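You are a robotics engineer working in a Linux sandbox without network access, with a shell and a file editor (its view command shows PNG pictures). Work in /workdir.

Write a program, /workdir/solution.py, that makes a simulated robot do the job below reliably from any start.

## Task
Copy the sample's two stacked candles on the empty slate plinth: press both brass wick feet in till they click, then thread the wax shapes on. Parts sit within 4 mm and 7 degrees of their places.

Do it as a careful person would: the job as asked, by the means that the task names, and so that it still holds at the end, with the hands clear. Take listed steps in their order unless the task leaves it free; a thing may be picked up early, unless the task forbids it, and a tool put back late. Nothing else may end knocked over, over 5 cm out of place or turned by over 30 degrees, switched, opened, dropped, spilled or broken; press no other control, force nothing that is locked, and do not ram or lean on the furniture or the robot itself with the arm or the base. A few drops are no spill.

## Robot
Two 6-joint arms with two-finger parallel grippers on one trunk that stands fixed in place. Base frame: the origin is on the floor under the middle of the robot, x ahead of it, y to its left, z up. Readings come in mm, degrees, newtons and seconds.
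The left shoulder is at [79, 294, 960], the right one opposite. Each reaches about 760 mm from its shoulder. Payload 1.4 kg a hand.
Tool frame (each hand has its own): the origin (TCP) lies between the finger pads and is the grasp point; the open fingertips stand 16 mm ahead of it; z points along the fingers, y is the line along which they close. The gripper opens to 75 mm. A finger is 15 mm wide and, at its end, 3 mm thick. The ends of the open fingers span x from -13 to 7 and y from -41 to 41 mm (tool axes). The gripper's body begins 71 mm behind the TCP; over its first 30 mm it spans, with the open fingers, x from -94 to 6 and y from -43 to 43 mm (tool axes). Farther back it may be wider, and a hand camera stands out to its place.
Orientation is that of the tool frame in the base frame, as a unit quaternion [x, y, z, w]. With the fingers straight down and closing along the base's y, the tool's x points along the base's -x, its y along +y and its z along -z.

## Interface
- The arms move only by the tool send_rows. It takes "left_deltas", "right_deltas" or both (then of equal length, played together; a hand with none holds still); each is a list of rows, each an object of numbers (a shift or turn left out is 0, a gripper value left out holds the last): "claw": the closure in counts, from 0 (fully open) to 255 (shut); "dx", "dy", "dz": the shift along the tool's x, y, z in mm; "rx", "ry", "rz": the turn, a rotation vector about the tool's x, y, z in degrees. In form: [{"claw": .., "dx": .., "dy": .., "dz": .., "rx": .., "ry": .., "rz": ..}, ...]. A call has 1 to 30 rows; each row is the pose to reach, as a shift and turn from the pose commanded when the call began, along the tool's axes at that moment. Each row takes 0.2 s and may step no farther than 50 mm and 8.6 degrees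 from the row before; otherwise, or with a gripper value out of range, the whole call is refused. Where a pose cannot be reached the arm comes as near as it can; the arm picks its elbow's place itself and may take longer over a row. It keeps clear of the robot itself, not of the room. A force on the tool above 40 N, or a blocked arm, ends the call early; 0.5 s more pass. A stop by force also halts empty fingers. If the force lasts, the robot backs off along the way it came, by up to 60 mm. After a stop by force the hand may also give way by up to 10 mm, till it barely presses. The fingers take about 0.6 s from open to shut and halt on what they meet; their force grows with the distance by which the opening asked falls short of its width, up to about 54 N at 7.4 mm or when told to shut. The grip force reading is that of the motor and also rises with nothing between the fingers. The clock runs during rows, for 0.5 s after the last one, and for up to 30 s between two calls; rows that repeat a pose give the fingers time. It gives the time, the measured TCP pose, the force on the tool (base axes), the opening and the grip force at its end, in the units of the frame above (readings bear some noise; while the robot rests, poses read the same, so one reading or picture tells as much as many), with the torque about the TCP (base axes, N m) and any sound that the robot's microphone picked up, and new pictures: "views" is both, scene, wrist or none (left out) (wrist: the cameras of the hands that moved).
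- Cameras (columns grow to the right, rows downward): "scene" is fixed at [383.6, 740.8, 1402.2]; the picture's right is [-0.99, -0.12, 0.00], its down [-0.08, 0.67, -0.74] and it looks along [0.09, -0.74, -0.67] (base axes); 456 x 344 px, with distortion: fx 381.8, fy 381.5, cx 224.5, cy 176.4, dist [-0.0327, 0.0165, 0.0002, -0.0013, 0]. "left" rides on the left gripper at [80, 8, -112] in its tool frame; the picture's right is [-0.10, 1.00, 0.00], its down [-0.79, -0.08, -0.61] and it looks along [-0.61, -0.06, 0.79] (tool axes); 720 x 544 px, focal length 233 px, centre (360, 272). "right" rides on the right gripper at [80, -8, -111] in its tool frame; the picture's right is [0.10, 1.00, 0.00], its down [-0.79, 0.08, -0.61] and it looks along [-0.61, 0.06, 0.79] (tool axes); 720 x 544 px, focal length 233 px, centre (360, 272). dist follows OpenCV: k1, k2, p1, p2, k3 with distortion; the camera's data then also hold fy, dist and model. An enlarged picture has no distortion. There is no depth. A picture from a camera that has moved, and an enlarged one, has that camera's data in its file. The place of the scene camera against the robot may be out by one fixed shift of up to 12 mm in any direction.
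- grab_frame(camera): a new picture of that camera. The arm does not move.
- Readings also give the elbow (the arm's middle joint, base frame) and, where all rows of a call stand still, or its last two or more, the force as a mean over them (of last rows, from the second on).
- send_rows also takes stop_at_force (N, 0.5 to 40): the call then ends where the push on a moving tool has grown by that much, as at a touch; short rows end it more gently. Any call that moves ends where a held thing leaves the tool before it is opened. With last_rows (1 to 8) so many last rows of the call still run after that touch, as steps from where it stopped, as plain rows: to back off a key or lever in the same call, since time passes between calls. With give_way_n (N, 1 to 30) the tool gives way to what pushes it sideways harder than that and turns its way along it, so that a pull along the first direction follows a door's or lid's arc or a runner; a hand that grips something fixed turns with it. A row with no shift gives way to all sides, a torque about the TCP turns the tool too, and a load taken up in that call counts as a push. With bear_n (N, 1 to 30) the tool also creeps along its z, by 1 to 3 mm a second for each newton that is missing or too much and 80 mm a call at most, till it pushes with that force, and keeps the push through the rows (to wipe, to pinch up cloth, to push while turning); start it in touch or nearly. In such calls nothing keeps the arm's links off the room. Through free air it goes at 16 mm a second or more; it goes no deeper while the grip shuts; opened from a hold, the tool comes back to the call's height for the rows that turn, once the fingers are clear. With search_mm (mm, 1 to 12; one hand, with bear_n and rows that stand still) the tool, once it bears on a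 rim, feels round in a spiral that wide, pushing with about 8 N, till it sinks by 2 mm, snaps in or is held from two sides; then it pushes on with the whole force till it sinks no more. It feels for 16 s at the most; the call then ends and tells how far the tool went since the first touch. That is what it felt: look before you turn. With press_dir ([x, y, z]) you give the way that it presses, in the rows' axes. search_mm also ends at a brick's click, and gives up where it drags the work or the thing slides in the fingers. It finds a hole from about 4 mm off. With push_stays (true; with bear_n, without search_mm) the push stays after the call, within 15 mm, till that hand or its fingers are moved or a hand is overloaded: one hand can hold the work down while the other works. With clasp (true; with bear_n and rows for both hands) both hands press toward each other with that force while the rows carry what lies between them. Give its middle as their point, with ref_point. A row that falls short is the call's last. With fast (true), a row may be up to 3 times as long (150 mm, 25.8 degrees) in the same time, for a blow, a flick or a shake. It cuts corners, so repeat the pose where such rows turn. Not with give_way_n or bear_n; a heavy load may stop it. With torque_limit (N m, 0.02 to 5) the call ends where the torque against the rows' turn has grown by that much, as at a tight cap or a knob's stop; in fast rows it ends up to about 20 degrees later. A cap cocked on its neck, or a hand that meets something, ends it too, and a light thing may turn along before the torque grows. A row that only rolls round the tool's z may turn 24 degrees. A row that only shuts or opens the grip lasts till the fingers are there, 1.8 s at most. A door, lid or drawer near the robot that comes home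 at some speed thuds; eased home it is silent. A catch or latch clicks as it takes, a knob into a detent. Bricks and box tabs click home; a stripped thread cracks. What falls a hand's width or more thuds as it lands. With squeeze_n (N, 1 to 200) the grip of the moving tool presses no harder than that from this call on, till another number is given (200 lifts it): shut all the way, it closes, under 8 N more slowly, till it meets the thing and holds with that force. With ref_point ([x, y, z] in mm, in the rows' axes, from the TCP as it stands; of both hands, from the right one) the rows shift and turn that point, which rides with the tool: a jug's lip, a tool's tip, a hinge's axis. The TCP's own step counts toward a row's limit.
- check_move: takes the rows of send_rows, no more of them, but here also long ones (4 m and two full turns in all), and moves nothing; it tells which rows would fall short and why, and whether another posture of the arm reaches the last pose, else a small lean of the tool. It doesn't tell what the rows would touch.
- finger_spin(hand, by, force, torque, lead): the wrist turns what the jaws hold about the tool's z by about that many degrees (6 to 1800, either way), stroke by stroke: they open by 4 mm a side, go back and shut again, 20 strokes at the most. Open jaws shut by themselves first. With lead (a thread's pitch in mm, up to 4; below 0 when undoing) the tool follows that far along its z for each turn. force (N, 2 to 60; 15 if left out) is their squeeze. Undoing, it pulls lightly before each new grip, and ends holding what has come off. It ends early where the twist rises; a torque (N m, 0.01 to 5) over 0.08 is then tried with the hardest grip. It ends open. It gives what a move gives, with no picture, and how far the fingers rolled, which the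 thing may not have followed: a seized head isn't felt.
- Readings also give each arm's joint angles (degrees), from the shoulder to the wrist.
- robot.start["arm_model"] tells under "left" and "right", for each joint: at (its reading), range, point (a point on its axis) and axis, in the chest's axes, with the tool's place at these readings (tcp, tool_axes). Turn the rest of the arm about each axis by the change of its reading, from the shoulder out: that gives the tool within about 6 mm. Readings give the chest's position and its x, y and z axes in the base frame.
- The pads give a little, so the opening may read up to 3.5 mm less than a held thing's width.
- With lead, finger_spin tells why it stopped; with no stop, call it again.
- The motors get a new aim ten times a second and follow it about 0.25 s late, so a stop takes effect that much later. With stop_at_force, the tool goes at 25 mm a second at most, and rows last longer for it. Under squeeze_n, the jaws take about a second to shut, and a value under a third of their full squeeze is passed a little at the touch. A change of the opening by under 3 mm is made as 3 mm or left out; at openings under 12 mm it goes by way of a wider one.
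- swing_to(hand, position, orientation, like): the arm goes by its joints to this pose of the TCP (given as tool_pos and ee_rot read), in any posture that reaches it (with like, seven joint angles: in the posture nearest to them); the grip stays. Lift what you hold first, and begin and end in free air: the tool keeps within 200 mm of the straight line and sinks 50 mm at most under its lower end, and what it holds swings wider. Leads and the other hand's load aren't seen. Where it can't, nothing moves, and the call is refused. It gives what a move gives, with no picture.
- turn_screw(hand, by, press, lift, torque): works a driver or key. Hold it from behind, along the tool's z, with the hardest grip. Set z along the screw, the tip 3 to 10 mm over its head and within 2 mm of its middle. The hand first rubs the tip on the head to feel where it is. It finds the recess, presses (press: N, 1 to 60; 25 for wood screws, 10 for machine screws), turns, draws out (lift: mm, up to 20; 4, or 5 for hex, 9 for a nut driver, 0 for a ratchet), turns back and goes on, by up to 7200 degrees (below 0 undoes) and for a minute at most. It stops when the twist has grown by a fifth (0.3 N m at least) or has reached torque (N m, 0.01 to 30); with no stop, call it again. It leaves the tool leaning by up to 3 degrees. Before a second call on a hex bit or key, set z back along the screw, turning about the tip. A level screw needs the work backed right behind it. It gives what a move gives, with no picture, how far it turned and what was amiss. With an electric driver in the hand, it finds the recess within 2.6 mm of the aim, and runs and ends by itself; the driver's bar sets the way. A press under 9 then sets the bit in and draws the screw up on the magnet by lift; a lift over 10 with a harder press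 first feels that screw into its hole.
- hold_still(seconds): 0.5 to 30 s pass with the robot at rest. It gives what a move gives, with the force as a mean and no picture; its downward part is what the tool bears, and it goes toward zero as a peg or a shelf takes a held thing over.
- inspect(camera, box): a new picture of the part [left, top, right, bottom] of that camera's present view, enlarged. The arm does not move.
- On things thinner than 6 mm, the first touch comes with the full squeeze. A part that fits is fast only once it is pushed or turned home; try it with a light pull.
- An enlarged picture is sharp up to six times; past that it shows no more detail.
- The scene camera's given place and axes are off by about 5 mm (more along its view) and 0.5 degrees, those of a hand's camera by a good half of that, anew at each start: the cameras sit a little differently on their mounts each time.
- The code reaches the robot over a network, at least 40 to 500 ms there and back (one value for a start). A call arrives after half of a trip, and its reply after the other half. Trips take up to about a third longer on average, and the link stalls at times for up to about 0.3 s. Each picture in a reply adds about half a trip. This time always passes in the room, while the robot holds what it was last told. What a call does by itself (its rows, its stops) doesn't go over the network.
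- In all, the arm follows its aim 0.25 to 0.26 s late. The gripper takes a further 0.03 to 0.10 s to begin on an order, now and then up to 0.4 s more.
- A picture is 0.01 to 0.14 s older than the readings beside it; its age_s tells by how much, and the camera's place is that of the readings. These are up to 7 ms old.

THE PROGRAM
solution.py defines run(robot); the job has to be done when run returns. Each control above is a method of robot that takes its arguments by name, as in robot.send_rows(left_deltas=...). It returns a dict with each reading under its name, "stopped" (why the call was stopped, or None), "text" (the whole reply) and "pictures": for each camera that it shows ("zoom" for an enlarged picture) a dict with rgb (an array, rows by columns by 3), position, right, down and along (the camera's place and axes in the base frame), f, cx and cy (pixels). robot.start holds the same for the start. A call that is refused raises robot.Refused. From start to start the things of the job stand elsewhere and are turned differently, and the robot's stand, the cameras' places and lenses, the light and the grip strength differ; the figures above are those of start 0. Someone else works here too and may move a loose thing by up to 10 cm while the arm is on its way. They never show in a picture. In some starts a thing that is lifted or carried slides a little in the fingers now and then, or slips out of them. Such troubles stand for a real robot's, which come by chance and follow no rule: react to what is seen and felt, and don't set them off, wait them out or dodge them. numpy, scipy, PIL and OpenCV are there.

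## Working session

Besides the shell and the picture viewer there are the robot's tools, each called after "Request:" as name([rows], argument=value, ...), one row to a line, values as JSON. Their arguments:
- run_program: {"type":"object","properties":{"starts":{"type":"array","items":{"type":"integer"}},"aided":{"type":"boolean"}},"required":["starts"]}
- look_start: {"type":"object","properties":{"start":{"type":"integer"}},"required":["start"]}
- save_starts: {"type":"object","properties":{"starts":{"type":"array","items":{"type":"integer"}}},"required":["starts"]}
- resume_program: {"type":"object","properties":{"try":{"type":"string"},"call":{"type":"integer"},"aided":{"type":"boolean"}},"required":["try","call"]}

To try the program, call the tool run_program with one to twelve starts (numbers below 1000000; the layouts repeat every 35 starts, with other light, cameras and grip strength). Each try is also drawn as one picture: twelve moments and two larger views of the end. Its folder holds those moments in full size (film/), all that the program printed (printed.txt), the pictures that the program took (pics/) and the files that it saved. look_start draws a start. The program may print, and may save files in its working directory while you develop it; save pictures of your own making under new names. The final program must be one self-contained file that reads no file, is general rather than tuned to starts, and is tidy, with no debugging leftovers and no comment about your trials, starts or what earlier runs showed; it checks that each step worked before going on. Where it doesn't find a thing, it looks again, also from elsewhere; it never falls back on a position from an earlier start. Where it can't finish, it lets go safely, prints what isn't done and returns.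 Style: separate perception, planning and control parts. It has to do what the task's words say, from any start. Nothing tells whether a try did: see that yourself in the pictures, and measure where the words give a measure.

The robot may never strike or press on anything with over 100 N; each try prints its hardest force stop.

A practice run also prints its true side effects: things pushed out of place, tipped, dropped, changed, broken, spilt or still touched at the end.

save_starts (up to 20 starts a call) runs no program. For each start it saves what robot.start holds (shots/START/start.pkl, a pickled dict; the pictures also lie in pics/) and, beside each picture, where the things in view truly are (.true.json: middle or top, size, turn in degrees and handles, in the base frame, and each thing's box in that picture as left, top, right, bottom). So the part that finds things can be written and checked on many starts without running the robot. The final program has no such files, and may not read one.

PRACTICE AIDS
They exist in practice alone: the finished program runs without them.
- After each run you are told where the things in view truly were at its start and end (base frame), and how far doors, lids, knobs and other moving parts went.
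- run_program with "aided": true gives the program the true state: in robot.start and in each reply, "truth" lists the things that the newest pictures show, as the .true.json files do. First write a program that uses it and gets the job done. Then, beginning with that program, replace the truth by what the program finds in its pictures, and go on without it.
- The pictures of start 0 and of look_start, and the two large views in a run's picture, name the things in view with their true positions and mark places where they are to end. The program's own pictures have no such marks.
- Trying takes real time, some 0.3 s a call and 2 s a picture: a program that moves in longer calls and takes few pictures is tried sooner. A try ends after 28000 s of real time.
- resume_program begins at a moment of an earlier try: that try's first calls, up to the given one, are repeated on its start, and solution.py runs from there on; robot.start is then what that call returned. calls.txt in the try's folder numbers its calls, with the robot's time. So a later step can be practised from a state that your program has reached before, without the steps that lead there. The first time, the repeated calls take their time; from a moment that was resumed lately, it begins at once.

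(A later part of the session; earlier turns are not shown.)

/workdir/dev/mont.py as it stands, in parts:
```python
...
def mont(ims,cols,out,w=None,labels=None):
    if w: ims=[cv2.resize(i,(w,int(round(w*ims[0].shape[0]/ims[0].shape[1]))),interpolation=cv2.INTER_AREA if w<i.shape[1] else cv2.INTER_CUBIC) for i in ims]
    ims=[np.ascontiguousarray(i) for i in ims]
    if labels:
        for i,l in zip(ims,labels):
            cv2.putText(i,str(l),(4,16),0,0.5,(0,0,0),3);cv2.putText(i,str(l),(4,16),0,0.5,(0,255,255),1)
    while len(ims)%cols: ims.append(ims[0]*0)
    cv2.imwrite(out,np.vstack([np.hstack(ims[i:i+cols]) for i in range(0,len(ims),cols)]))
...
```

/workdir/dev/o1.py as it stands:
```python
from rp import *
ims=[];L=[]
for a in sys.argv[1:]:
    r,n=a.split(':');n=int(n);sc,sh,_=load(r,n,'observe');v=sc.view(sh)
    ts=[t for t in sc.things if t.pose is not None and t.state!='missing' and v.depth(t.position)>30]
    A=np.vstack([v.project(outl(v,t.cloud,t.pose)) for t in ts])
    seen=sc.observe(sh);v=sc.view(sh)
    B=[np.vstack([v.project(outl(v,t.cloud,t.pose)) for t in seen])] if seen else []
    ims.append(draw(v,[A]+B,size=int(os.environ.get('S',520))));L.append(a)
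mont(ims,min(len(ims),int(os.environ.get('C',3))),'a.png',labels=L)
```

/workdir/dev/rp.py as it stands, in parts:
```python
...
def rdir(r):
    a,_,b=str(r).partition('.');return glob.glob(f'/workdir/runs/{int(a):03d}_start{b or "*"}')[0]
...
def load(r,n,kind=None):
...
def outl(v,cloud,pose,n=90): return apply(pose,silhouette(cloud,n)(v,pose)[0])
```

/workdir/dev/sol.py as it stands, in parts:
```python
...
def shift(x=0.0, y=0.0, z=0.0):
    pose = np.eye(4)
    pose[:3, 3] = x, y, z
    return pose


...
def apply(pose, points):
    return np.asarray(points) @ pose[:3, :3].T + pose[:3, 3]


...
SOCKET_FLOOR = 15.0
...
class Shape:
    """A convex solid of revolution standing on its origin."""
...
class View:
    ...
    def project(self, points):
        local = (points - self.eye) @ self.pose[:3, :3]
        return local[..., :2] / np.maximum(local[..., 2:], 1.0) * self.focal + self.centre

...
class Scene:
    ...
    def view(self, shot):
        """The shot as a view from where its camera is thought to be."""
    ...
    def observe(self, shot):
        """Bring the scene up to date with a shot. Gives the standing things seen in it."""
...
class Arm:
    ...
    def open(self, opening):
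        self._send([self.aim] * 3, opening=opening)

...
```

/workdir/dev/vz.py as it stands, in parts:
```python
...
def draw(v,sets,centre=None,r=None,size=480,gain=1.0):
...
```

Request:
run_program(starts=[20,31,35,37,38,39,40,41,42,43,44,45], aided=true)

```text
start 20: the program ran to its end; ended at 782 s after 436 calls; force stops 0; side effects: none; picture: runs/024_start20/film.png
truly, at the start (base frame, mm): empty slate plinth middle [311.0, 95.0, 750.0], turned 85.0 degrees; red wax disc middle [438.0, -200.0, 748.0], turned 161.0 degrees; cream wax rosette middle [346.0, 242.0, 749.0], turned -91.0 degrees; green wax saucer middle [238.0, -183.0, 751.0], turned 103.0 degrees; yellow wax disc middle [254.0, 484.0, 748.0], turned 71.0 degrees; pink wax rosette middle [271.0, -56.0, 749.0], turned -77.0 degrees; blue wax cone middle [545.0, 175.0, 753.0], turned -149.0 degrees; teal wax disc middle [501.0, 448.0, 748.0], turned -91.0 degrees; orange wax ball middle [556.0, -12.0, 755.0], turned -105.0 degrees; purple wax rosette middle [425.0, -12.0, 749.0], turned -76.0 degrees; cream wax saucer middle [454.0, 181.0, 751.0], turned -112.0 degrees; red wax ball middle [492.0, -102.0, 755.0], turned -96.0 degrees; footed wick middle [297.0, 348.0, 811.0], turned 51.0 degrees; footed wick middle [476.0, 69.0, 811.0], turned -128.0 degrees; sample sign middle [637.0, -88.0, 766.0], turned -102.0 degrees; finished sample middle [680.0, 108.0, 818.0], turned -93.0 degrees
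truly, at the end (base frame, mm): empty slate plinth middle [312.0, 95.0, 750.0], turned 85.0 degrees; red wax disc middle [308.0, 43.0, 777.0], turned 140.0 degrees; cream wax rosette middle [307.0, 43.0, 794.0], turned 98.0 degrees; green wax saucer middle [309.0, 43.0, 814.0], turned 33.0 degrees; yellow wax disc middle [307.0, 44.0, 833.0], turned -39.0 degrees; pink wax rosette middle [308.0, 44.0, 850.0], turned -67.0 degrees; blue wax cone middle [307.0, 43.0, 872.0], turned -40.0 degrees; teal wax disc middle [317.0, 146.0, 777.0], turned -32.0 degrees; orange wax ball middle [317.0, 147.0, 800.0], turned -75.0 degrees; purple wax rosette middle [316.0, 147.0, 824.0], turned -57.0 degrees; cream wax saucer middle [318.0, 146.0, 844.0], turned -42.0 degrees; red wax ball middle [316.0, 146.0, 870.0], turned -67.0 degrees; footed wick middle [317.0, 147.0, 826.0], turned 26.0 degrees; footed wick middle [308.0, 43.0, 826.0], turned -72.0 degrees
RESULT OK calls 436 t 781.7 cpu 25

start 31: the program ran to its end; ended at 1139 s after 542 calls; force stops 0; side effects: none; picture: runs/024_start31/film.png
truly, at the start (base frame, mm): empty slate plinth middle [590.0, 28.0, 750.0], turned -22.0 degrees; red wax disc middle [609.0, -420.0, 748.0], turned -48.0 degrees; cream wax rosette middle [383.0, 120.0, 749.0], turned -97.0 degrees; green wax saucer middle [500.0, -445.0, 751.0], turned 147.0 degrees; yellow wax disc middle [392.0, 250.0, 748.0], turned 165.0 degrees; pink wax rosette middle [414.0, -247.0, 749.0], turned -101.0 degrees; blue wax cone middle [380.0, -8.0, 753.0], turned 77.0 degrees; teal wax disc middle [636.0, 339.0, 748.0], turned -6.0 degrees; orange wax ball middle [486.0, -128.0, 755.0], turned -7.0 degrees; purple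 wax rosette middle [522.0, -196.0, 749.0], turned -85.0 degrees; cream wax saucer middle [518.0, 260.0, 751.0], turned 177.0 degrees; red wax ball middle [416.0, -149.0, 755.0], turned -100.0 degrees; footed wick middle [673.0, 190.0, 811.0], turned -169.0 degrees; footed wick middle [662.0, -130.0, 811.0], turned -99.0 degrees
truly, at the end (base frame, mm): empty slate plinth middle [589.0, 28.0, 750.0], turned -22.0 degrees; red wax disc middle [541.0, 48.0, 777.0], turned 12.0 degrees; cream wax rosette middle [541.0, 48.0, 794.0], turned -178.0 degrees; green wax saucer middle [540.0, 47.0, 814.0], turned -143.0 degrees; yellow wax disc middle [541.0, 47.0, 833.0], turned -115.0 degrees; pink wax rosette middle [541.0, 48.0, 850.0], turned -152.0 degrees; blue wax cone middle [541.0, 48.0, 872.0], turned -13.0 degrees; teal wax disc middle [638.0, 9.0, 777.0], turned -47.0 degrees; orange wax ball middle [637.0, 9.0, 800.0], turned -77.0 degrees; purple wax rosette middle [637.0, 10.0, 824.0], turned -95.0 degrees; cream wax saucer middle [638.0, 9.0, 844.0], turned 146.0 degrees; red wax ball middle [637.0, 10.0, 870.0], turned -140.0 degrees; footed wick middle [541.0, 47.0, 826.0], turned 171.0 degrees; footed wick middle [638.0, 9.0, 826.0], turned -88.0 degrees
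Trying again: something holds the hand back.
RESULT OK calls 542 t 1138.3 cpu 34

start 35: the program ran to its end; ended at 816 s after 465 calls; force stops 0; side effects: none; picture: runs/024_start35/film.png
truly, at the start (base frame, mm): empty slate plinth middle [480.0, 70.0, 750.0], turned -90.0 degrees; red wax disc middle [510.0, -368.0, 748.0], turned -58.0 degrees; cream wax rosette middle [375.0, 274.0, 749.0], turned -124.0 degrees; green wax saucer middle [348.0, -302.0, 751.0], turned 148.0 degrees; yellow wax disc middle [494.0, 371.0, 748.0], turned 165.0 degrees; pink wax rosette middle [354.0, -57.0, 749.0], turned -65.0 degrees; blue wax cone middle [557.0, 274.0, 753.0], turned 159.0 degrees; teal wax disc middle [375.0, 75.0, 748.0], turned 88.0 degrees; orange wax ball middle [541.0, -153.0, 755.0], turned -56.0 degrees; purple wax rosette middle [588.0, -78.0, 749.0], turned -62.0 degrees; cream wax saucer middle [481.0, 240.0, 751.0], turned -34.0 degrees; red wax ball middle [470.0, -203.0, 755.0], turned 51.0 degrees; footed wick middle [673.0, 313.0, 811.0], turned 148.0 degrees; footed wick middle [673.0, -1.0, 811.0], turned -89.0 degrees
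truly, at the end (base frame, mm): empty slate plinth middle [480.0, 70.0, 750.0], turned -90.0 degrees; red wax disc middle [480.0, 122.0, 777.0], turned -69.0 degrees; cream wax rosette middle [480.0, 123.0, 794.0], turned -36.0 degrees; green wax saucer middle [480.0, 122.0, 814.0], turned -132.0 degrees; yellow wax disc middle [480.0, 121.0, 833.0], turned 145.0 degrees; pink wax rosette middle [480.0, 121.0, 850.0], turned -49.0 degrees; blue wax cone middle [481.0, 122.0, 872.0], turned 139.0 degrees; teal wax disc middle [480.0, 18.0, 777.0], turned 38.0 degrees; orange wax ball middle [480.0, 18.0, 800.0], turned -35.0 degrees; purple wax rosette middle [480.0, 19.0, 824.0], turned -52.0 degrees; cream wax saucer middle [479.0, 17.0, 844.0], turned -34.0 degrees; red wax ball middle [479.0, 18.0, 870.0], turned 72.0 degrees; footed wick middle [480.0, 122.0, 826.0], turned 132.0 degrees; footed wick middle [480.0, 18.0, 826.0], turned -76.0 degrees
RESULT OK calls 465 t 815.8 cpu 22

start 37: the program ran to its end; ended at 851 s after 454 calls; force stops 0; side effects: none; picture: runs/024_start37/film.png
truly, at the start (base frame, mm): empty slate plinth middle [473.0, 18.0, 750.0], turned -85.0 degrees; red wax disc middle [314.0, -5.0, 748.0], turned -116.0 degrees; cream wax rosette middle [391.0, 210.0, 749.0], turned -115.0 degrees; green wax saucer middle [404.0, -254.0, 751.0], turned 44.0 degrees; yellow wax disc middle [527.0, 434.0, 748.0], turned -49.0 degrees; pink wax rosette middle [262.0, -127.0, 749.0], turned -99.0 degrees; blue wax cone middle [556.0, 263.0, 753.0], turned -114.0 degrees; teal wax disc middle [357.0, 340.0, 748.0], turned -9.0 degrees; orange wax ball middle [437.0, -401.0, 755.0], turned 78.0 degrees; purple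 wax rosette middle [353.0, -101.0, 749.0], turned -98.0 degrees; cream wax saucer middle [525.0, 178.0, 751.0], turned 112.0 degrees; red wax ball middle [576.0, -119.0, 755.0], turned -112.0 degrees; footed wick middle [326.0, 116.0, 811.0], turned 26.0 degrees; footed wick middle [245.0, -262.0, 811.0], turned 179.0 degrees
truly, at the end (base frame, mm): empty slate plinth middle [473.0, 18.0, 750.0], turned -85.0 degrees; red wax disc middle [469.0, 71.0, 777.0], turned 41.0 degrees; cream wax rosette middle [469.0, 70.0, 794.0], turned -25.0 degrees; green wax saucer middle [469.0, 71.0, 814.0], turned 14.0 degrees; yellow wax disc middle [469.0, 70.0, 833.0], turned -69.0 degrees; pink wax rosette middle [469.0, 70.0, 850.0], turned -18.0 degrees; blue wax cone middle [469.0, 70.0, 872.0], turned -133.0 degrees; teal wax disc middle [479.0, -34.0, 777.0], turned -69.0 degrees; orange wax ball middle [478.0, -33.0, 800.0], turned -22.0 degrees; purple wax rosette middle [479.0, -34.0, 824.0], turned -109.0 degrees; cream wax saucer middle [477.0, -34.0, 844.0], turned 135.0 degrees; red wax ball middle [478.0, -33.0, 870.0], turned -112.0 degrees; footed wick middle [468.0, 70.0, 826.0], turned 6.0 degrees; footed wick middle [478.0, -33.0, 826.0], turned -131.0 degrees
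RESULT OK calls 454 t 850.4 cpu 22

start 38: the program ran to its end; ended at 1181 s after 718 calls; force stops 0; side effects: none; picture: runs/024_start38/film.png
truly, at the start (base frame, mm): empty slate plinth middle [577.0, 156.0, 750.0], turned -175.0 degrees; red wax disc middle [503.0, -358.0, 748.0], turned -102.0 degrees; cream wax rosette middle [352.0, 136.0, 749.0], turned -101.0 degrees; green wax saucer middle [292.0, -104.0, 751.0], turned 149.0 degrees; yellow wax disc middle [305.0, 5.0, 748.0], turned -11.0 degrees; pink wax rosette middle [465.0, -183.0, 749.0], turned -94.0 degrees; blue wax cone middle [326.0, 325.0, 753.0], turned 169.0 degrees; teal wax disc middle [455.0, 263.0, 748.0], turned 174.0 degrees; orange wax ball middle [380.0, -129.0, 755.0], turned 149.0 degrees; purple wax rosette middle [327.0, -282.0, 749.0], turned -60.0 degrees; cream wax saucer middle [506.0, -12.0, 751.0], turned 153.0 degrees; red wax ball middle [619.0, -258.0, 755.0], turned 85.0 degrees; footed wick middle [583.0, -175.0, 811.0], turned -94.0 degrees; footed wick middle [304.0, -188.0, 811.0], turned 159.0 degrees
truly, at the end (base frame, mm): empty slate plinth middle [576.0, 156.0, 750.0], turned -175.0 degrees; red wax disc middle [629.0, 159.0, 778.0], turned -82.0 degrees; cream wax rosette middle [629.0, 160.0, 795.0], turned -61.0 degrees; green wax saucer middle [629.0, 160.0, 815.0], turned -140.0 degrees; yellow wax disc middle [629.0, 160.0, 834.0], turned 40.0 degrees; pink wax rosette middle [629.0, 161.0, 851.0], turned -63.0 degrees; blue wax cone middle [629.0, 161.0, 873.0], turned 80.0 degrees; teal wax disc middle [525.0, 150.0, 777.0], turned 13.0 degrees; orange wax ball middle [525.0, 150.0, 800.0], turned -41.0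 degrees; purple wax rosette middle [525.0, 151.0, 824.0], turned -3.0 degrees; cream wax saucer middle [525.0, 150.0, 844.0], turned 172.0 degrees; red wax ball middle [525.0, 150.0, 870.0], turned 123.0 degrees; footed wick middle [628.0, 160.0, 827.0], turned -133.0 degrees; footed wick middle [525.0, 151.0, 826.0], turned -164.0 degrees
Trying again: the plinth does not show under the hand.
Trying again: the plinth does not show under the hand.
Trying again: the plinth does not show under the hand.
Trying again: the plinth does not show under the hand.
Trying again: the plinth does not show under the hand.
Trying again: the plinth does not show under the hand.
Trying again: the plinth does not show under the hand.
Trying again: the plinth does not show under the hand.
Trying again: the plinth does not show under the hand.
Trying again: the plinth does not show under the hand.
Trying again: the plinth does not show under the hand.
Not done, as the blue cone could not be brought to its place. Not in place: .
RESULT BAD footed wick [ 0.2 -0.5  1. ] tilt 0 calls 718 t 1

start 39: the program ran to its end; ended at 886 s after 451 calls; force stops 0; side effects: none; picture: runs/024_start39/film.png
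truly, at the start (base frame, mm): empty slate plinth middle [570.0, 37.0, 750.0], turned 94.0 degrees; red wax disc middle [356.0, -200.0, 748.0], turned 100.0 degrees; cream wax rosette middle [287.0, 253.0, 749.0], turned -121.0 degrees; green wax saucer middle [376.0, 15.0, 751.0], turned 50.0 degrees; yellow wax disc middle [406.0, 350.0, 748.0], turned -5.0 degrees; pink wax rosette middle [460.0, -23.0, 749.0], turned -120.0 degrees; blue wax cone middle [386.0, 156.0, 753.0], turned 56.0 degrees; teal wax disc middle [538.0, 453.0, 748.0], turned -133.0 degrees; orange wax ball middle [333.0, -327.0, 755.0], turned -24.0 degrees; purple wax rosette middle [435.0, -137.0, 749.0], turned -58.0 degrees; cream wax saucer middle [583.0, 338.0, 751.0], turned -129.0 degrees; red wax ball middle [513.0, -139.0, 755.0], turned -111.0 degrees; footed wick middle [519.0, 221.0, 811.0], turned -41.0 degrees; footed wick middle [462.0, -313.0, 811.0], turned 28.0 degrees
truly, at the end (base frame, mm): empty slate plinth middle [570.0, 37.0, 750.0], turned 94.0 degrees; red wax disc middle [573.0, -15.0, 777.0], turned 170.0 degrees; cream wax rosette middle [574.0, -14.0, 794.0], turned 160.0 degrees; green wax saucer middle [574.0, -14.0, 814.0], turned 30.0 degrees; yellow wax disc middle [574.0, -15.0, 833.0], turned -55.0 degrees; pink wax rosette middle [574.0, -14.0, 850.0], turned -120.0 degrees; blue wax cone middle [573.0, -15.0, 872.0], turned 36.0 degrees; teal wax disc middle [567.0, 89.0, 777.0], turned -153.0 degrees; orange wax ball middle [566.0, 89.0, 800.0], turned 25.0 degrees; purple wax rosette middle [568.0, 89.0, 824.0], turned -37.0 degrees; cream wax saucer middle [568.0, 88.0, 844.0], turned -159.0 degrees; red wax ball middle [567.0, 88.0,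 870.0], turned -91.0 degrees; footed wick middle [567.0, 89.0, 826.0], turned -47.0 degrees; footed wick middle [573.0, -15.0, 826.0], turned 103.0 degrees
RESULT OK calls 451 t 886.0 cpu 19

start 40: the program ran to its end; ended at 823 s after 439 calls; force stops 0; side effects: none; picture: runs/024_start40/film.png
truly, at the start (base frame, mm): empty slate plinth middle [397.0, -20.0, 750.0], turned -24.0 degrees; red wax disc middle [321.0, -263.0, 748.0], turned -74.0 degrees; cream wax rosette middle [413.0, 206.0, 749.0], turned -56.0 degrees; green wax saucer middle [224.0, -349.0, 751.0], turned -31.0 degrees; yellow wax disc middle [522.0, 416.0, 748.0], turned -28.0 degrees; pink wax rosette middle [222.0, -102.0, 749.0], turned -88.0 degrees; blue wax cone middle [291.0, 305.0, 753.0], turned -151.0 degrees; teal wax disc middle [352.0, 392.0, 748.0], turned -167.0 degrees; orange wax ball middle [479.0, -300.0, 755.0], turned 111.0 degrees; purple wax rosette middle [350.0, -149.0, 749.0], turned -82.0 degrees; cream wax saucer middle [204.0, -21.0, 751.0], turned -131.0 degrees; red wax ball middle [305.0, -370.0, 755.0], turned -150.0 degrees; footed wick middle [394.0, 125.0, 811.0], turned -37.0 degrees; footed wick middle [452.0, -228.0, 811.0], turned -94.0 degrees; finished sample middle [643.0, 47.0, 818.0], turned -94.0 degrees; sample sign middle [666.0, -173.0, 766.0], turned -100.0 degrees
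truly, at the end (base frame, mm): empty slate plinth middle [397.0, -20.0, 750.0], turned -24.0 degrees; red wax disc middle [349.0, 2.0, 777.0], turned 56.0 degrees; cream wax rosette middle [350.0, 1.0, 794.0], turned 174.0 degrees; green wax saucer middle [350.0, 2.0, 814.0], turned 119.0 degrees; yellow wax disc middle [349.0, 1.0, 833.0], turned -88.0 degrees; pink wax rosette middle [350.0, 1.0, 850.0], turned 153.0 degrees; blue wax cone middle [350.0, 1.0, 872.0], turned 89.0 degrees; teal wax disc middle [445.0, -41.0, 777.0], turned -117.0 degrees; orange wax ball middle [445.0, -40.0, 800.0], turned 101.0 degrees; purple wax rosette middle [444.0, -42.0, 824.0], turned -82.0 degrees; cream wax saucer middle [445.0, -41.0, 844.0], turned 129.0 degrees; red wax ball middle [445.0, -41.0, 870.0], turned 150.0 degrees; footed wick middle [350.0, 2.0, 826.0], turned -39.0 degrees; footed wick middle [445.0, -41.0, 826.0], turned -79.0 degrees
RESULT OK calls 439 t 822.7 cpu 24

start 41: the program ran to its end; ended at 853 s after 455 calls; force stops 0; side effects: none; picture: runs/024_start41/film.png
truly, at the start (base frame, mm): empty slate plinth middle [480.0, -69.0, 750.0], turned -151.0 degrees; red wax disc middle [415.0, -371.0, 748.0], turned -136.0 degrees; cream wax rosette middle [316.0, 199.0, 749.0], turned -100.0 degrees; green wax saucer middle [265.0, -327.0, 751.0], turned -145.0 degrees; yellow wax disc middle [265.0, 344.0, 748.0], turned 164.0 degrees; pink wax rosette middle [297.0, -244.0, 749.0], turned -120.0 degrees; blue wax cone middle [278.0, 60.0, 753.0], turned 84.0 degrees; teal wax disc middle [293.0, -115.0, 748.0], turned 103.0 degrees; orange wax ball middle [393.0, -520.0, 755.0], turned -149.0 degrees; purple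 wax rosette middle [380.0, -227.0, 749.0], turned -86.0 degrees; cream wax saucer middle [412.0, 270.0, 751.0], turned 95.0 degrees; red wax ball middle [584.0, -264.0, 755.0], turned 31.0 degrees; footed wick middle [439.0, 106.0, 811.0], turned -129.0 degrees; footed wick middle [482.0, -208.0, 811.0], turned 116.0 degrees; sample sign middle [708.0, -195.0, 766.0], turned -109.0 degrees; finished sample middle [692.0, 24.0, 818.0], turned -93.0 degrees
truly, at the end (base frame, mm): empty slate plinth middle [480.0, -69.0, 750.0], turned -151.0 degrees; red wax disc middle [526.0, -43.0, 777.0], turned -36.0 degrees; cream wax rosette middle [525.0, -44.0, 794.0], turned -50.0 degrees; green wax saucer middle [525.0, -44.0, 814.0], turned -116.0 degrees; yellow wax disc middle [526.0, -44.0, 833.0], turned 34.0 degrees; pink wax rosette middle [526.0, -44.0, 850.0], turned -100.0 degrees; blue wax cone middle [526.0, -44.0, 872.0], turned 45.0 degrees; teal wax disc middle [434.0, -93.0, 777.0], turned 143.0 degrees; orange wax ball middle [435.0, -94.0, 800.0], turned -30.0 degrees; purple wax rosette middle [434.0, -93.0, 824.0], turned -98.0 degrees; cream wax saucer middle [435.0, -93.0, 844.0], turned 85.0 degrees; red wax ball middle [434.0, -93.0, 870.0], turned 51.0 degrees; footed wick middle [526.0, -44.0, 826.0], turned -141.0 degrees; footed wick middle [434.0, -94.0, 826.0], turned 130.0 degrees
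Trying again: the purple rosette is not where it was.
RESULT OK calls 455 t 852.8 cpu 23

start 42: the program ran to its end; ended at 791 s after 455 calls; force stops 0; side effects: none; picture: runs/024_start42/film.png
truly, at the start (base frame, mm): empty slate plinth middle [456.0, -85.0, 750.0], turned -172.0 degrees; red wax disc middle [488.0, -463.0, 748.0], turned 58.0 degrees; cream wax rosette middle [429.0, 51.0, 749.0], turned -95.0 degrees; green wax saucer middle [658.0, -256.0, 751.0], turned 10.0 degrees; yellow wax disc middle [643.0, 22.0, 748.0], turned -138.0 degrees; pink wax rosette middle [333.0, -265.0, 749.0], turned -108.0 degrees; blue wax cone middle [328.0, 99.0, 753.0], turned -28.0 degrees; teal wax disc middle [431.0, 214.0, 748.0], turned -34.0 degrees; orange wax ball middle [612.0, -62.0, 755.0], turned -141.0 degrees; purple wax rosette middle [410.0, -224.0, 749.0], turned -75.0 degrees; cream wax saucer middle [628.0, 234.0, 751.0], turned -7.0 degrees; red wax ball middle [481.0, -285.0, 755.0], turned -17.0 degrees; footed wick middle [507.0, 121.0, 811.0], turned -18.0 degrees; footed wick middle [335.0, -353.0, 811.0], turned 160.0 degrees
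truly, at the end (base frame, mm): empty slate plinth middle [456.0, -85.0, 750.0], turned -172.0 degrees; red wax disc middle [507.0, -78.0, 777.0], turned 64.0 degrees; cream wax rosette middle [507.0, -78.0, 794.0], turned 35.0 degrees; green wax saucer middle [507.0, -79.0, 814.0], turned 71.0 degrees; yellow wax disc middle [507.0, -79.0, 833.0], turned 175.0 degrees; pink wax rosette middle [508.0, -77.0, 850.0], turned 162.0 degrees; blue wax cone middle [507.0, -79.0, 872.0], turned -28.0 degrees; teal wax disc middle [404.0, -93.0, 777.0], turned 177.0 degrees; orange wax ball middle [404.0, -93.0, 800.0], turned -132.0 degrees; purple wax rosette middle [404.0, -91.0, 824.0], turned -66.0 degrees; cream wax saucer middle [404.0, -93.0, 844.0], turned -47.0 degrees; red wax ball middle [403.0, -92.0, 870.0], turned 14.0 degrees; footed wick middle [507.0, -78.0, 826.0], turned -58.0 degrees
Trying again: the teal disc is not where it was.
RESULT OK calls 455 t 791.1 cpu 24

start 43: the program ran to its end; ended at 858 s after 459 calls; force stops 0; side effects: none; picture: runs/024_start43/film.png
truly, at the start (base frame, mm): empty slate plinth middle [371.0, 10.0, 750.0], turned -7.0 degrees; red wax disc middle [420.0, -415.0, 748.0], turned 116.0 degrees; cream wax rosette middle [308.0, 208.0, 749.0], turned -74.0 degrees; green wax saucer middle [475.0, -313.0, 751.0], turned 155.0 degrees; yellow wax disc middle [390.0, 127.0, 748.0], turned -54.0 degrees; pink wax rosette middle [322.0, -94.0, 749.0], turned -83.0 degrees; blue wax cone middle [615.0, 162.0, 753.0], turned -68.0 degrees; teal wax disc middle [530.0, 48.0, 748.0], turned 31.0 degrees; orange wax ball middle [497.0, -244.0, 755.0], turned -97.0 degrees; purple wax rosette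 middle [426.0, -127.0, 749.0], turned -84.0 degrees; cream wax saucer middle [418.0, 333.0, 751.0], turned -162.0 degrees; red wax ball middle [612.0, -222.0, 755.0], turned 93.0 degrees; footed wick middle [506.0, 272.0, 811.0], turned -4.0 degrees; footed wick middle [527.0, -89.0, 811.0], turned 62.0 degrees
truly, at the end (base frame, mm): empty slate plinth middle [371.0, 10.0, 750.0], turned -7.0 degrees; red wax disc middle [320.0, 17.0, 777.0], turned -54.0 degrees; cream wax rosette middle [320.0, 16.0, 794.0], turned 44.0 degrees; green wax saucer middle [320.0, 17.0, 814.0], turned -35.0 degrees; yellow wax disc middle [319.0, 15.0, 833.0], turned -74.0 degrees; pink wax rosette middle [320.0, 15.0, 850.0], turned -143.0 degrees; blue wax cone middle [319.0, 15.0, 872.0], turned -178.0 degrees; teal wax disc middle [423.0, 3.0, 777.0], turned 22.0 degrees; orange wax ball middle [422.0, 5.0, 800.0], turned 133.0 degrees; purple wax rosette middle [423.0, 5.0, 824.0], turned -74.0 degrees; cream wax saucer middle [422.0, 4.0, 844.0], turned 157.0 degrees; red wax ball middle [423.0, 3.0, 870.0], turned 122.0 degrees; footed wick middle [319.0, 16.0, 826.0], turned -62.0 degrees; footed wick middle [422.0, 4.0, 826.0], turned 81.0 degrees
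Trying again: the cream rosette is not where it was.
RESULT OK calls 459 t 857.6 cpu 27

start 44: the program ran to its end; ended at 785 s after 439 calls; force stops 0; side effects: none; picture: runs/024_start44/film.png
truly, at the start (base frame, mm): empty slate plinth middle [480.0, 165.0, 750.0], turned 176.0 degrees; red wax disc middle [577.0, -136.0, 748.0], turned -139.0 degrees; cream wax rosette middle [382.0, 298.0, 749.0], turned -95.0 degrees; green wax saucer middle [576.0, 43.0, 751.0], turned -150.0 degrees; yellow wax disc middle [406.0, 391.0, 748.0], turned -142.0 degrees; pink wax rosette middle [333.0, -71.0, 749.0], turned -96.0 degrees; blue wax cone middle [448.0, 307.0, 753.0], turned -85.0 degrees; teal wax disc middle [558.0, 389.0, 748.0], turned 44.0 degrees; orange wax ball middle [443.0, 17.0, 755.0], turned -13.0 degrees; purple wax rosette middle [442.0, -63.0, 749.0], turned -74.0 degrees; cream wax saucer middle [314.0, 175.0, 751.0], turned -168.0 degrees; red wax ball middle [591.0, -250.0, 755.0], turned -67.0 degrees; footed wick middle [354.0, 473.0, 811.0], turned 22.0 degrees; footed wick middle [498.0, -318.0, 811.0], turned 65.0 degrees
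truly, at the end (base frame, mm): empty slate plinth middle [480.0, 164.0, 750.0], turned 176.0 degrees; red wax disc middle [533.0, 161.0, 777.0], turned -169.0 degrees; cream wax rosette middle [532.0, 161.0, 794.0], turned -5.0 degrees; green wax saucer middle [532.0, 160.0, 814.0], turned -139.0 degrees; yellow wax disc middle [532.0, 161.0, 833.0], turned -172.0 degrees; pink wax rosette middle [533.0, 161.0, 850.0], turned -66.0 degrees; blue wax cone middle [532.0, 161.0, 872.0], turned -104.0 degrees; teal wax disc middle [428.0, 168.0, 777.0], turned -175.0 degrees; orange wax ball middle [428.0, 169.0, 800.0], turned -38.0 degrees; purple wax rosette middle [429.0, 169.0, 824.0], turned -54.0 degrees; cream wax saucer middle [428.0, 168.0, 844.0], turned -158.0 degrees; red wax ball middle [428.0, 168.0, 870.0], turned -28.0 degrees; footed wick middle [428.0, 168.0, 826.0], turned 120.0 degrees; footed wick middle [532.0, 161.0, 826.0], turned 115.0 degrees
RESULT OK calls 439 t 784.5 cpu 22

start 45: the program ran to its end; ended at 823 s after 438 calls; force stops 0; side effects: none; picture: runs/024_start45/film.png
truly, at the start (base frame, mm): empty slate plinth middle [430.0, 70.0, 750.0], turned -90.0 degrees; red wax disc middle [591.0, -308.0, 748.0], turned -122.0 degrees; cream wax rosette middle [360.0, 308.0, 749.0], turned -56.0 degrees; green wax saucer middle [329.0, -224.0, 751.0], turned -65.0 degrees; yellow wax disc middle [385.0, 393.0, 748.0], turned 170.0 degrees; pink wax rosette middle [302.0, -62.0, 749.0], turned -65.0 degrees; blue wax cone middle [651.0, 27.0, 753.0], turned 128.0 degrees; teal wax disc middle [461.0, 327.0, 748.0], turned 4.0 degrees; orange wax ball middle [535.0, 107.0, 755.0], turned 176.0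 degrees; purple wax rosette middle [494.0, -112.0, 749.0], turned -86.0 degrees; cream wax saucer middle [449.0, 236.0, 751.0], turned 125.0 degrees; red wax ball middle [299.0, -339.0, 755.0], turned -131.0 degrees; footed wick middle [570.0, 177.0, 811.0], turned -90.0 degrees; footed wick middle [311.0, 109.0, 811.0], turned -75.0 degrees; finished sample middle [687.0, 202.0, 818.0], turned -86.0 degrees; sample sign middle [628.0, -139.0, 766.0], turned -85.0 degrees
truly, at the end (base frame, mm): empty slate plinth middle [430.0, 70.0, 750.0], turned -90.0 degrees; red wax disc middle [429.0, 123.0, 777.0], turned 157.0 degrees; cream wax rosette middle [430.0, 122.0, 794.0], turned 24.0 degrees; green wax saucer middle [429.0, 123.0, 814.0], turned -36.0 degrees; yellow wax disc middle [429.0, 121.0, 833.0], turned 140.0 degrees; pink wax rosette middle [430.0, 123.0, 850.0], turned -45.0 degrees; blue wax cone middle [429.0, 123.0, 872.0], turned 59.0 degrees; teal wax disc middle [430.0, 17.0, 777.0], turned -150.0 degrees; orange wax ball middle [431.0, 18.0, 800.0], turned -54.0 degrees; purple wax rosette middle [430.0, 19.0, 824.0], turned -66.0 degrees; cream wax saucer middle [430.0, 17.0, 844.0], turned 45.0 degrees; red wax ball middle [430.0, 18.0, 870.0], turned 169.0 degrees; footed wick middle [430.0, 122.0, 826.0], turned -152.0 degrees; footed wick middle [430.0, 18.0, 826.0], turned -116.0 degrees
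RESULT OK calls 438 t 823.1 cpu 23
```

```bash
cd /workdir && grep -n -B24 -A14 'pop' runs/024_start38/log.txt | cut -c1-170; grep -B9 -A3 SETBACK runs/024_start31/log.txt | cut -c1-170; grep -h HEARD runs/02[34]_*/log.txt | grep -v snap | cut -c1-150
```

```text
265- 479  810.2   settle 1 [-0.1 -0.3  1.1]
266- 481  813.2   close 33.1
267- 482  814.8   stance h-10 low 0 ease 0.99
268- 484  820.8   grip #484 w 33.1 was lean 44.9 tcp [-4.1 17.4] y 0.0 roll 0.0 now lean 44.8 tcp [-4.6 18.9] y -0.1 roll -0.0
269- 485  820.8   look #485 left f517 n=2 P 0.1s
270- 488  825.4   grip #488 w 33.1 was lean 44.8 tcp [-4.4 18.9] y 0.0 roll 0.0 now lean 44.8 tcp [-4.6 18.9] y -0.1 roll -0.0
271- 489  825.4   look #489 left f390 n=1 0.1s
272- 495  831.2   settle 6 [-0.1 -0.2 -0.2]
273- 496  833.2   over [ 2.  -0.4 33.7]
274- 498  834.6   grip #498 w 33.1 was lean 44.8 tcp [-4.5 18.9] y 0.0 roll 0.0 now lean 48.3 tcp [-5.2 18.5] y -0.1 roll -0.1
275- 499  834.6   look #499 left f390 n=1 0.1s
276- 506  841.0   settle 7 [ 0.3  0.8 -0.2]
277- 507  843.0   over [ 0.8 -0.8 33.1]
278- 509  844.4   grip #509 w 33.1 was lean 48.3 tcp [-5.2 18.5] y 0.0 roll 0.0 now lean 48.3 tcp [-5.2 18.5] y -0.1 roll -0.1
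279- 510  844.4   look #510 left f388 n=1 0.1s
280- 516  850.1   settle 6 [ 0.1 -0.5  0.3]
281- 517  852.6   over [ 1.7 -0.4 34.5]
282- 519  854.0   grip #519 w 33.3 was lean 48.3 tcp [-5.2 18.5] y 0.0 roll 0.0 now lean 58.0 tcp [-6.7 17.4] y -0.0 roll -0.3
283- 520  854.0   look #520 left f389 n=1 0.1s
284- 526  860.0   settle 6 [0.  0.3 1.1]
285- 527  862.0   over [ 2.  -0.5 35.4]
286- 529  863.5   grip #529 w 33.3 was lean 58.0 tcp [-6.7 17.4] y 0.0 roll 0.0 now lean 58.1 tcp [-6.7 17.4] y -0.0 roll -0.3
287- 530  863.5   look #530 left f384 n=1 0.1s
288- 537  870.0   settle 7 [-0.5 -0.  -0.7]
289: 538  871.9    HEARD pop None
290- 538  871.9   over [ 1.1 -0.2 24.4]
291- 539  873.5   let go [-0.7 -2.8  1.8]
292- 542  876.3   look #542 left f491 n=0 0.0s blue cone:missing>mounted@[635.6 160.7]
293- 544  880.1   look #544 left f556 n=1 0.1s
294- 544  880.1 SETBACK the plinth does not show under the hand
295- 546  883.0   look #546 left f741 n=1 P 0.1s
296- 550  889.9   settle 3 [0.3 0.7 0.2]
297- 552  891.7   close 1.6
298: 553  895.5    HEARD pop None
299- 554  899.3    HEARD snap None
300- 558  906.7   look #558 left f574 n=1 0.1s
301- 558  906.7 SETBACK the plinth does not show under the hand
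302- 560  909.6   look #560 left f746 n=1 P 0.1s
303- 564  916.5   settle 3 [-0.  -0.8  0.2]
304- 566  918.5   close 1.6
305: 567  922.1    HEARD pop None
306- 568  925.9    HEARD snap None
307- 569  928.6    HEARD None stopped in row 11 (left hand): the arm was blocked; the commanded pose is now the measured one
308- 569  928.6 SETBACK stopped in row 11 (left hand): the arm was blocked; the commanded pose is now the measured one
309- 572  932.4   look #572 left f608 n=1 0.1s
310- 572  932.4 SETBACK the plinth does not show under the hand
311- 574  935.0   look #574 left f689 n=1 P 0.1s
312- 582  945.4   settle 7 [-0.   0.2 -0.5]
313- 584  947.4   close 1.4
314: 585  951.0    HEARD pop None
315- 586  954.8    HEARD snap None
316- 590  962.5   look #590 left f608 n=1 0.1s
317- 590  962.5 SETBACK the plinth does not show under the hand
318- 592  965.1   look #592 left f688 n=1 P 0.1s
319- 600  975.2   settle 7 [-0.5 -0.2 -1. ]
320- 602  977.2   close 1.6
321: 604  984.6    HEARD pop None
322- 605  988.4    HEARD snap None
323- 608  992.2   look #608 left f612 n=1 0.1s
324- 608  992.2 SETBACK the plinth does not show under the hand
325- 610  994.9   look #610 left f682 n=1 P 0.1s
326- 618 1005.0   settle 7 [ 0.4 -0.6 -1. ]
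327- 620 1007.0   close 1.6
328- 626 1022.0   look #626 left f606 n=1 0.1s
329- 626 1022.0 SETBACK the plinth does not show under the hand
330- 628 1024.9   look #628 left f688 n=1 P 0.1s
331- 635 1034.2   settle 6 [-0.3 -0.8 -0.7]
332- 637 1036.2   close 1.6
333: 638 1040.0    HEARD pop None
334- 639 1043.8    HEARD snap None
335- 643 1051.4   look #643 left f606 n=1 0.1s
336- 643 1051.4 SETBACK the plinth does not show under the hand
337- 645 1054.0   look #645 left f688 n=1 P 0.1s
338- 653 1064.3   settle 7 [ 0.3 -0.6  0.5]
339- 655 1066.3   close 1.4
340: 656 1069.9    HEARD pop None
341- 657 1073.7    HEARD snap None
342- 661 1081.6   look #661 left f610 n=1 0.1s
343- 661 1081.6 SETBACK the plinth does not show under the hand
344- 663 1084.3   look #663 left f690 n=1 P 0.1s
345- 671 1094.6   settle 7 [-0.8 -0.5 -1.3]
346- 673 1096.4   close 1.4
347- 679 1111.4   look #679 left f612 n=1 0.1s
348- 679 1111.4 SETBACK the plinth does not show under the hand
349- 681 1114.0   look #681 left f689 n=1 P 0.1s
350- 689 1124.1   settle 7 [-1.4 -0.5  0.2]
351- 691 1126.1   close 1.6
352: 692 1129.7    HEARD pop None
353- 693 1133.5    HEARD snap None
354- 697 1141.3   look #697 left f606 n=1 0.1s
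355- 697 1141.3 SETBACK the plinth does not show under the hand
356- 699 1144.0   look #699 left f693 n=1 P 0.1s
357- 707 1154.3   settle 7 [ 0.2 -0.6 -1. ]
358- 709 1156.3   close 1.6
359: 712 1167.5    HEARD pop None
360- 713 1169.0    HEARD snap None
361- 715 1171.5   look #715 left f610 n=1 0.1s
362- 715 1171.5 SETBACK the plinth does not show under the hand
363- 718 1180.5 RESULT BAD footed wick [ 0.2 -0.5  1. ] tilt 0 calls 718 t 1180.5 cpu 32
 242  569.3   look #242 right f752 n=1 0.1s
 243  571.6   settle 1 [ 1.3 -0.4  2. ]
 245  574.6   settle 2 [ 0.5 -0.6  1.7]
 247  578.2   close 37.0
 248  580.2   stance h40 low 0 ease 0.69
 250  586.7   grip #250 w 37.0 was lean 50.1 tcp [-4.6 16.1] y 0.0 roll 0.0 now lean 50.1 tcp [-4.1 16.4] y 0.2 roll -0.4
 251  586.7   look #251 right f445 n=2 P 0.1s
 254  594.5   grip #254 w 37.0 was lean 50.1 tcp [-4.3 16.4] y 0.0 roll 0.0 now lean 50.2 tcp [-4.1 16.4] y 0.2 roll -0.4
 255  594.5   look #255 right f352 n=1 0.1s
 263  606.4 SETBACK something holds the hand back
 264  607.5   close 37.0
 264  607.5   rest [570. -70. 740.] h0 tilt 0 ease 0.69 0.0s
 266  612.6   grip #266 w 37.0 was lean 50.2 tcp [-4.2 16.4] y 0.0 roll 0.0 now lean 50.2 tcp [-3.9 16.4] y 0.2 roll -0.3
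 669 1055.7    HEARD thud stopped in row 6 (right hand): the held thing left the tool; the commanded pose is now the measured one
  60  144.2    HEARD thud stopped in row 10 (right hand): the held thing left the tool; the commanded pose is now the measured one
 493  747.9    HEARD thud stopped in row 6 (left hand): the held thing left the tool; the commanded pose is now the measured one
 519  788.2    HEARD thud stopped in row 7 (left hand): the held thing left the tool; the commanded pose is now the measured one
 616  915.1    HEARD None stopped in row 5 (right hand): the held thing left the tool; the commanded pose is now the measured one
 137  268.4    HEARD thud stopped in row 8 (right hand): the held thing left the tool; the commanded pose is now the measured one
 319  559.8    HEARD thud stopped in row 11 (right hand): the held thing left the tool; the commanded pose is now the measured one
 347  597.1    HEARD None stopped in row 5 (right hand): the held thing left the tool; the commanded pose is now the measured one
 423  714.1    HEARD None stopped in row 6 (right hand): the held thing left the tool; the commanded pose is now the measured one
 407  770.7    HEARD thud stopped in row 7 (right hand): the held thing left the tool; the commanded pose is now the measured one
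 433  809.5    HEARD thud stopped in row 5 (right hand): the held thing left the tool; the commanded pose is now the measured one
 775 1105.7    HEARD thud stopped in row 7 (right hand): the held thing left the tool; the commanded pose is now the measured one
 223  439.5    HEARD pop None
 538  871.9    HEARD pop None
 553  895.5    HEARD pop None
 567  922.1    HEARD pop None
 569  928.6    HEARD None stopped in row 11 (left hand): the arm was blocked; the commanded pose is now the measured one
 585  951.0    HEARD pop None
 604  984.6    HEARD pop None
 638 1040.0    HEARD pop None
 656 1069.9    HEARD pop None
 692 1129.7    HEARD pop None
 712 1167.5    HEARD pop None
```

```bash
cd /workdir/dev && S=620 python3 o1.py 24.38:485 24.38:489 24.38:510 24.38:544 24.31:255 24.38:530; grep -h -B1 -A0 'settle' ../runs/024_*/log.txt | grep -c . ; python3 - <<'E'
import glob,re
# poise looks without plinth
for f in sorted(glob.glob('/workdir/runs/02[14]_*/log.txt')):
    L=open(f).read().split('\n');n=m=0;out=[]
    for i,l in enumerate(L):
        if ' over ' in l and 'settle' in L[i-1] and 'look' in L[i-2]:
            n+=1
            ok='let go' in L[i+1] or 'over' in L[i+1] or 'HEARD' in L[i+1]
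            P=' P ' in L[i-2]
            if not P or not ok: out.append(('P' if P else '-')+('ok' if ok else 'MISS')+l.split()[0])
    print(f[14:26],n,*out)
E
```

```text
1499
021_start16/ 14 PMISS133 -ok231 -ok432
021_start17/ 13 -ok252 -ok315 -ok375
021_start18/ 14 PMISS63 -ok285
021_start19/ 13
021_start20/ 0
021_start21/ 13 -ok273
021_start22/ 13
021_start23/ 13
021_start24/ 13 -ok268
021_start25/ 1
021_start26/ 13 -ok366
021_start27/ 16 PMISS271 PMISS282 PMISS291 PMISS299 PMISS307 PMISS318 PMISS378 PMISS384 PMISS445
024_start20/ 13
024_start31/ 13 -ok301 -ok364 -ok437 -ok472 -ok504
024_start35/ 13 -ok264
024_start37/ 14 -MISS249 -ok260
024_start38/ 17 -ok236 -ok299 PMISS330 -ok370 -ok430 -MISS496 -MISS507 -MISS517 -MISS527
024_start39/ 13 -ok315
024_start40/ 13
024_start41/ 13 -ok182 -ok246 -ok322
024_start42/ 13 -ok263 -ok329
024_start43/ 13
024_start44/ 13
024_start45/ 13
```

View /workdir/dev/a.png

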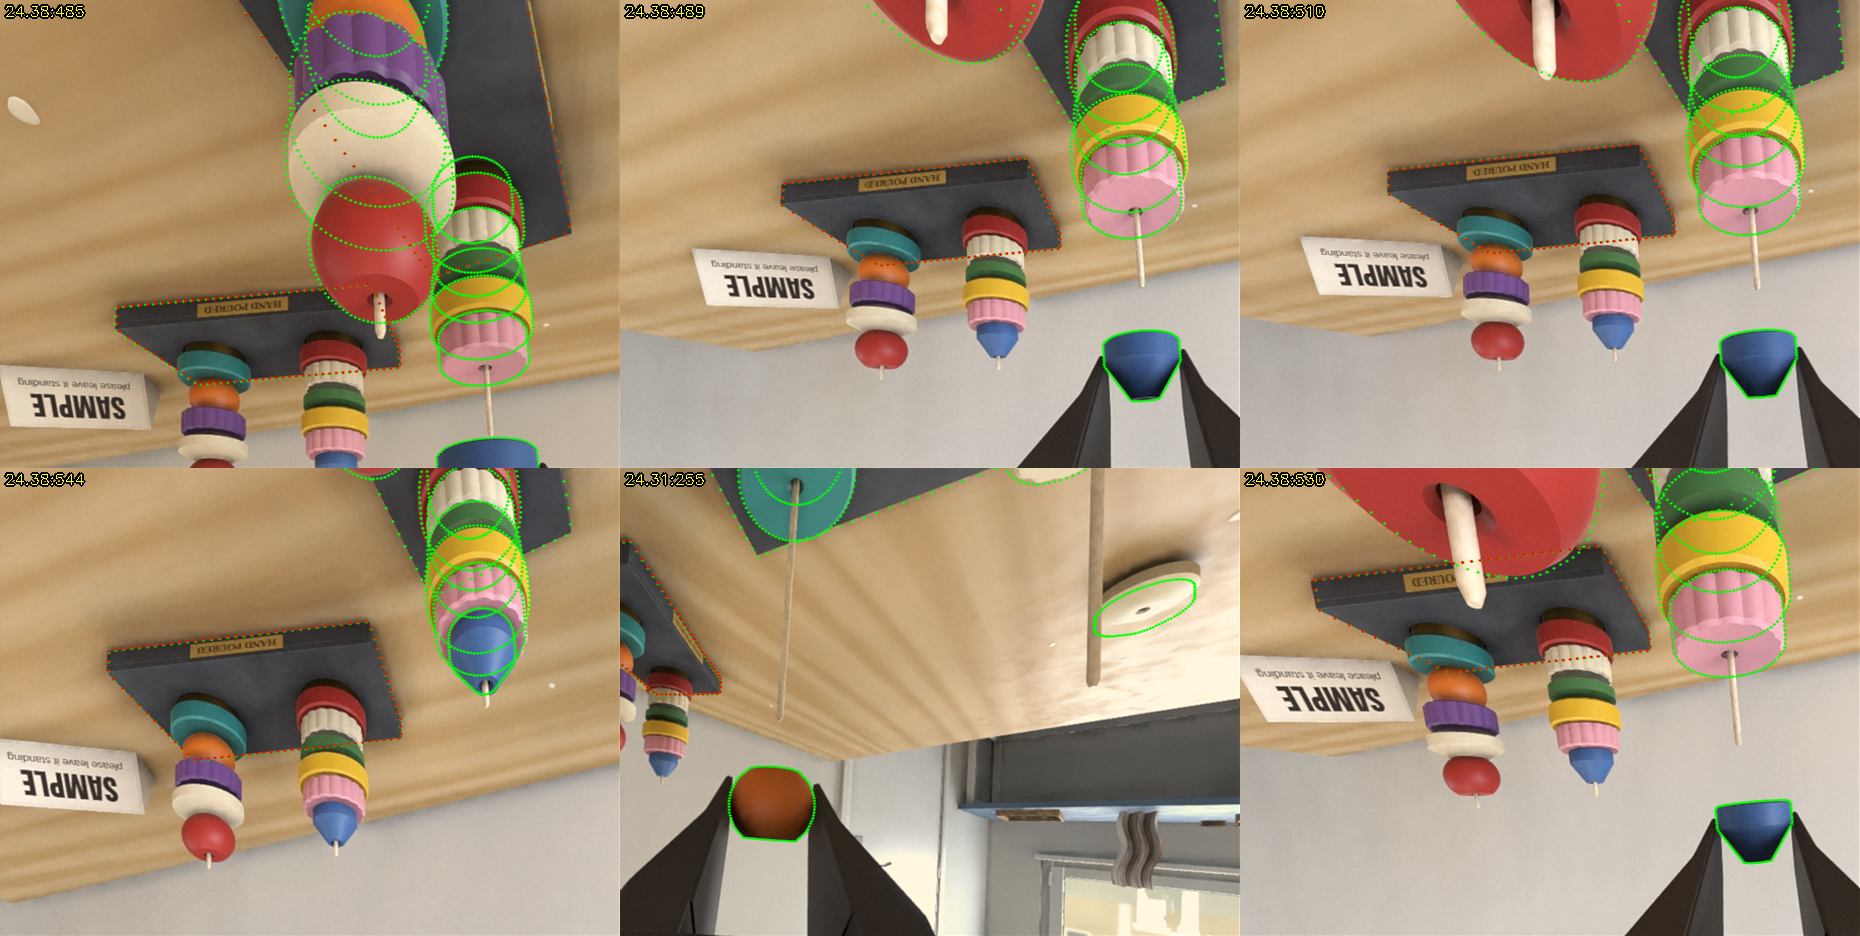

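```bash
cd /workdir/dev && cat vz.py mont.py; cat > t.py <<'E'
from rp import *
import random
def poises(r):
    L=open(rdir(r)+'/log.txt').read().split('\n')
    for i,l in enumerate(L):
        if ' over ' in l and 'settle' in L[i-1] and 'look' in L[i-2] and 'grip' in L[i-3] and float(L[i-3].split()[5])>10:
            yield int(L[i-3].split()[0]),int(L[i-2].split()[0]),'let go' in L[i+1],' P ' in L[i-2],L[i-1],L[i],L[i+1]
TIP=Shape('tip',((1.5,112),(1.5,139),(0.6,142)))
if __name__=='__main__':
    ims=[];Ls=[]
    for r in ('24.38','24.41','24.44'):
        for g,n,ok,P,*_ in list(poises(r))[::3][:4]:
            sc,sh,_=load(r,n,'observe');sc.observe(sh)
            _,sg,(part,_g)=load(r,g,'grip');v=sc.view(sg)
            pose=shift(*apply(sc.plinth.pose,(part.seat[0],0,SOCKET_FLOOR)))
            ims.append(draw(v,[v.project(outl(v,TIP.cloud,pose,30))],size=470));Ls.append(f'{r}:{g} f{v.focal:.0f}')
    mont(ims,4,'a.png',labels=Ls)
E
cp t.py tp.py; python3 t.py
```

```text
import numpy as np,cv2
def draw(v,sets,centre=None,r=None,size=480,gain=1.0):
    if centre is None: M=np.array([[size/720,0,0],[0,size/720,0.]]);wh=(size,int(size*544/720))
    else:
        c=v.project(centre);r=v.scale(centre)*r;k=size/2/r;M=np.array([[k,0,size/2-c[0]*k],[0,k,size/2-c[1]*k]]);wh=(size,size)
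    im=cv2.warpAffine((np.clip(v.image*gain,0,1)*255).astype(np.uint8)[...,::-1].copy(),M,wh,flags=cv2.INTER_CUBIC)
    for pts,col in zip(sets,((0,255,0),(0,0,255),(255,255,0),(255,0,255))*20):
        px=v.project(pts) if pts.shape[-1]==3 else pts
        for q in px: cv2.circle(im,tuple(np.round(16*(M@np.r_[np.clip(q,-3000,3000),1])).astype(int)),12,col,-1,cv2.LINE_AA,4)
    return im
def ring(r,z,n=60):
    a=np.linspace(0,6.283,n);return np.c_[r*np.cos(a),r*np.sin(a),a*0+z]
import sys,cv2,numpy as np
def mont(ims,cols,out,w=None,labels=None):
    if w: ims=[cv2.resize(i,(w,int(round(w*ims[0].shape[0]/ims[0].shape[1]))),interpolation=cv2.INTER_AREA if w<i.shape[1] else cv2.INTER_CUBIC) for i in ims]
    ims=[np.ascontiguousarray(i) for i in ims]
    if labels:
        for i,l in zip(ims,labels):
            cv2.putText(i,str(l),(4,16),0,0.5,(0,0,0),3);cv2.putText(i,str(l),(4,16),0,0.5,(0,255,255),1)
    while len(ims)%cols: ims.append(ims[0]*0)
    cv2.imwrite(out,np.vstack([np.hstack(ims[i:i+cols]) for i in range(0,len(ims),cols)]))
if __name__=='__main__':
    fs=sys.argv[4:]
    mont([cv2.imread(f) for f in fs],int(sys.argv[2]),sys.argv[1],int(sys.argv[3]),[f.split('/')[-1][:-4] for f in fs])
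```

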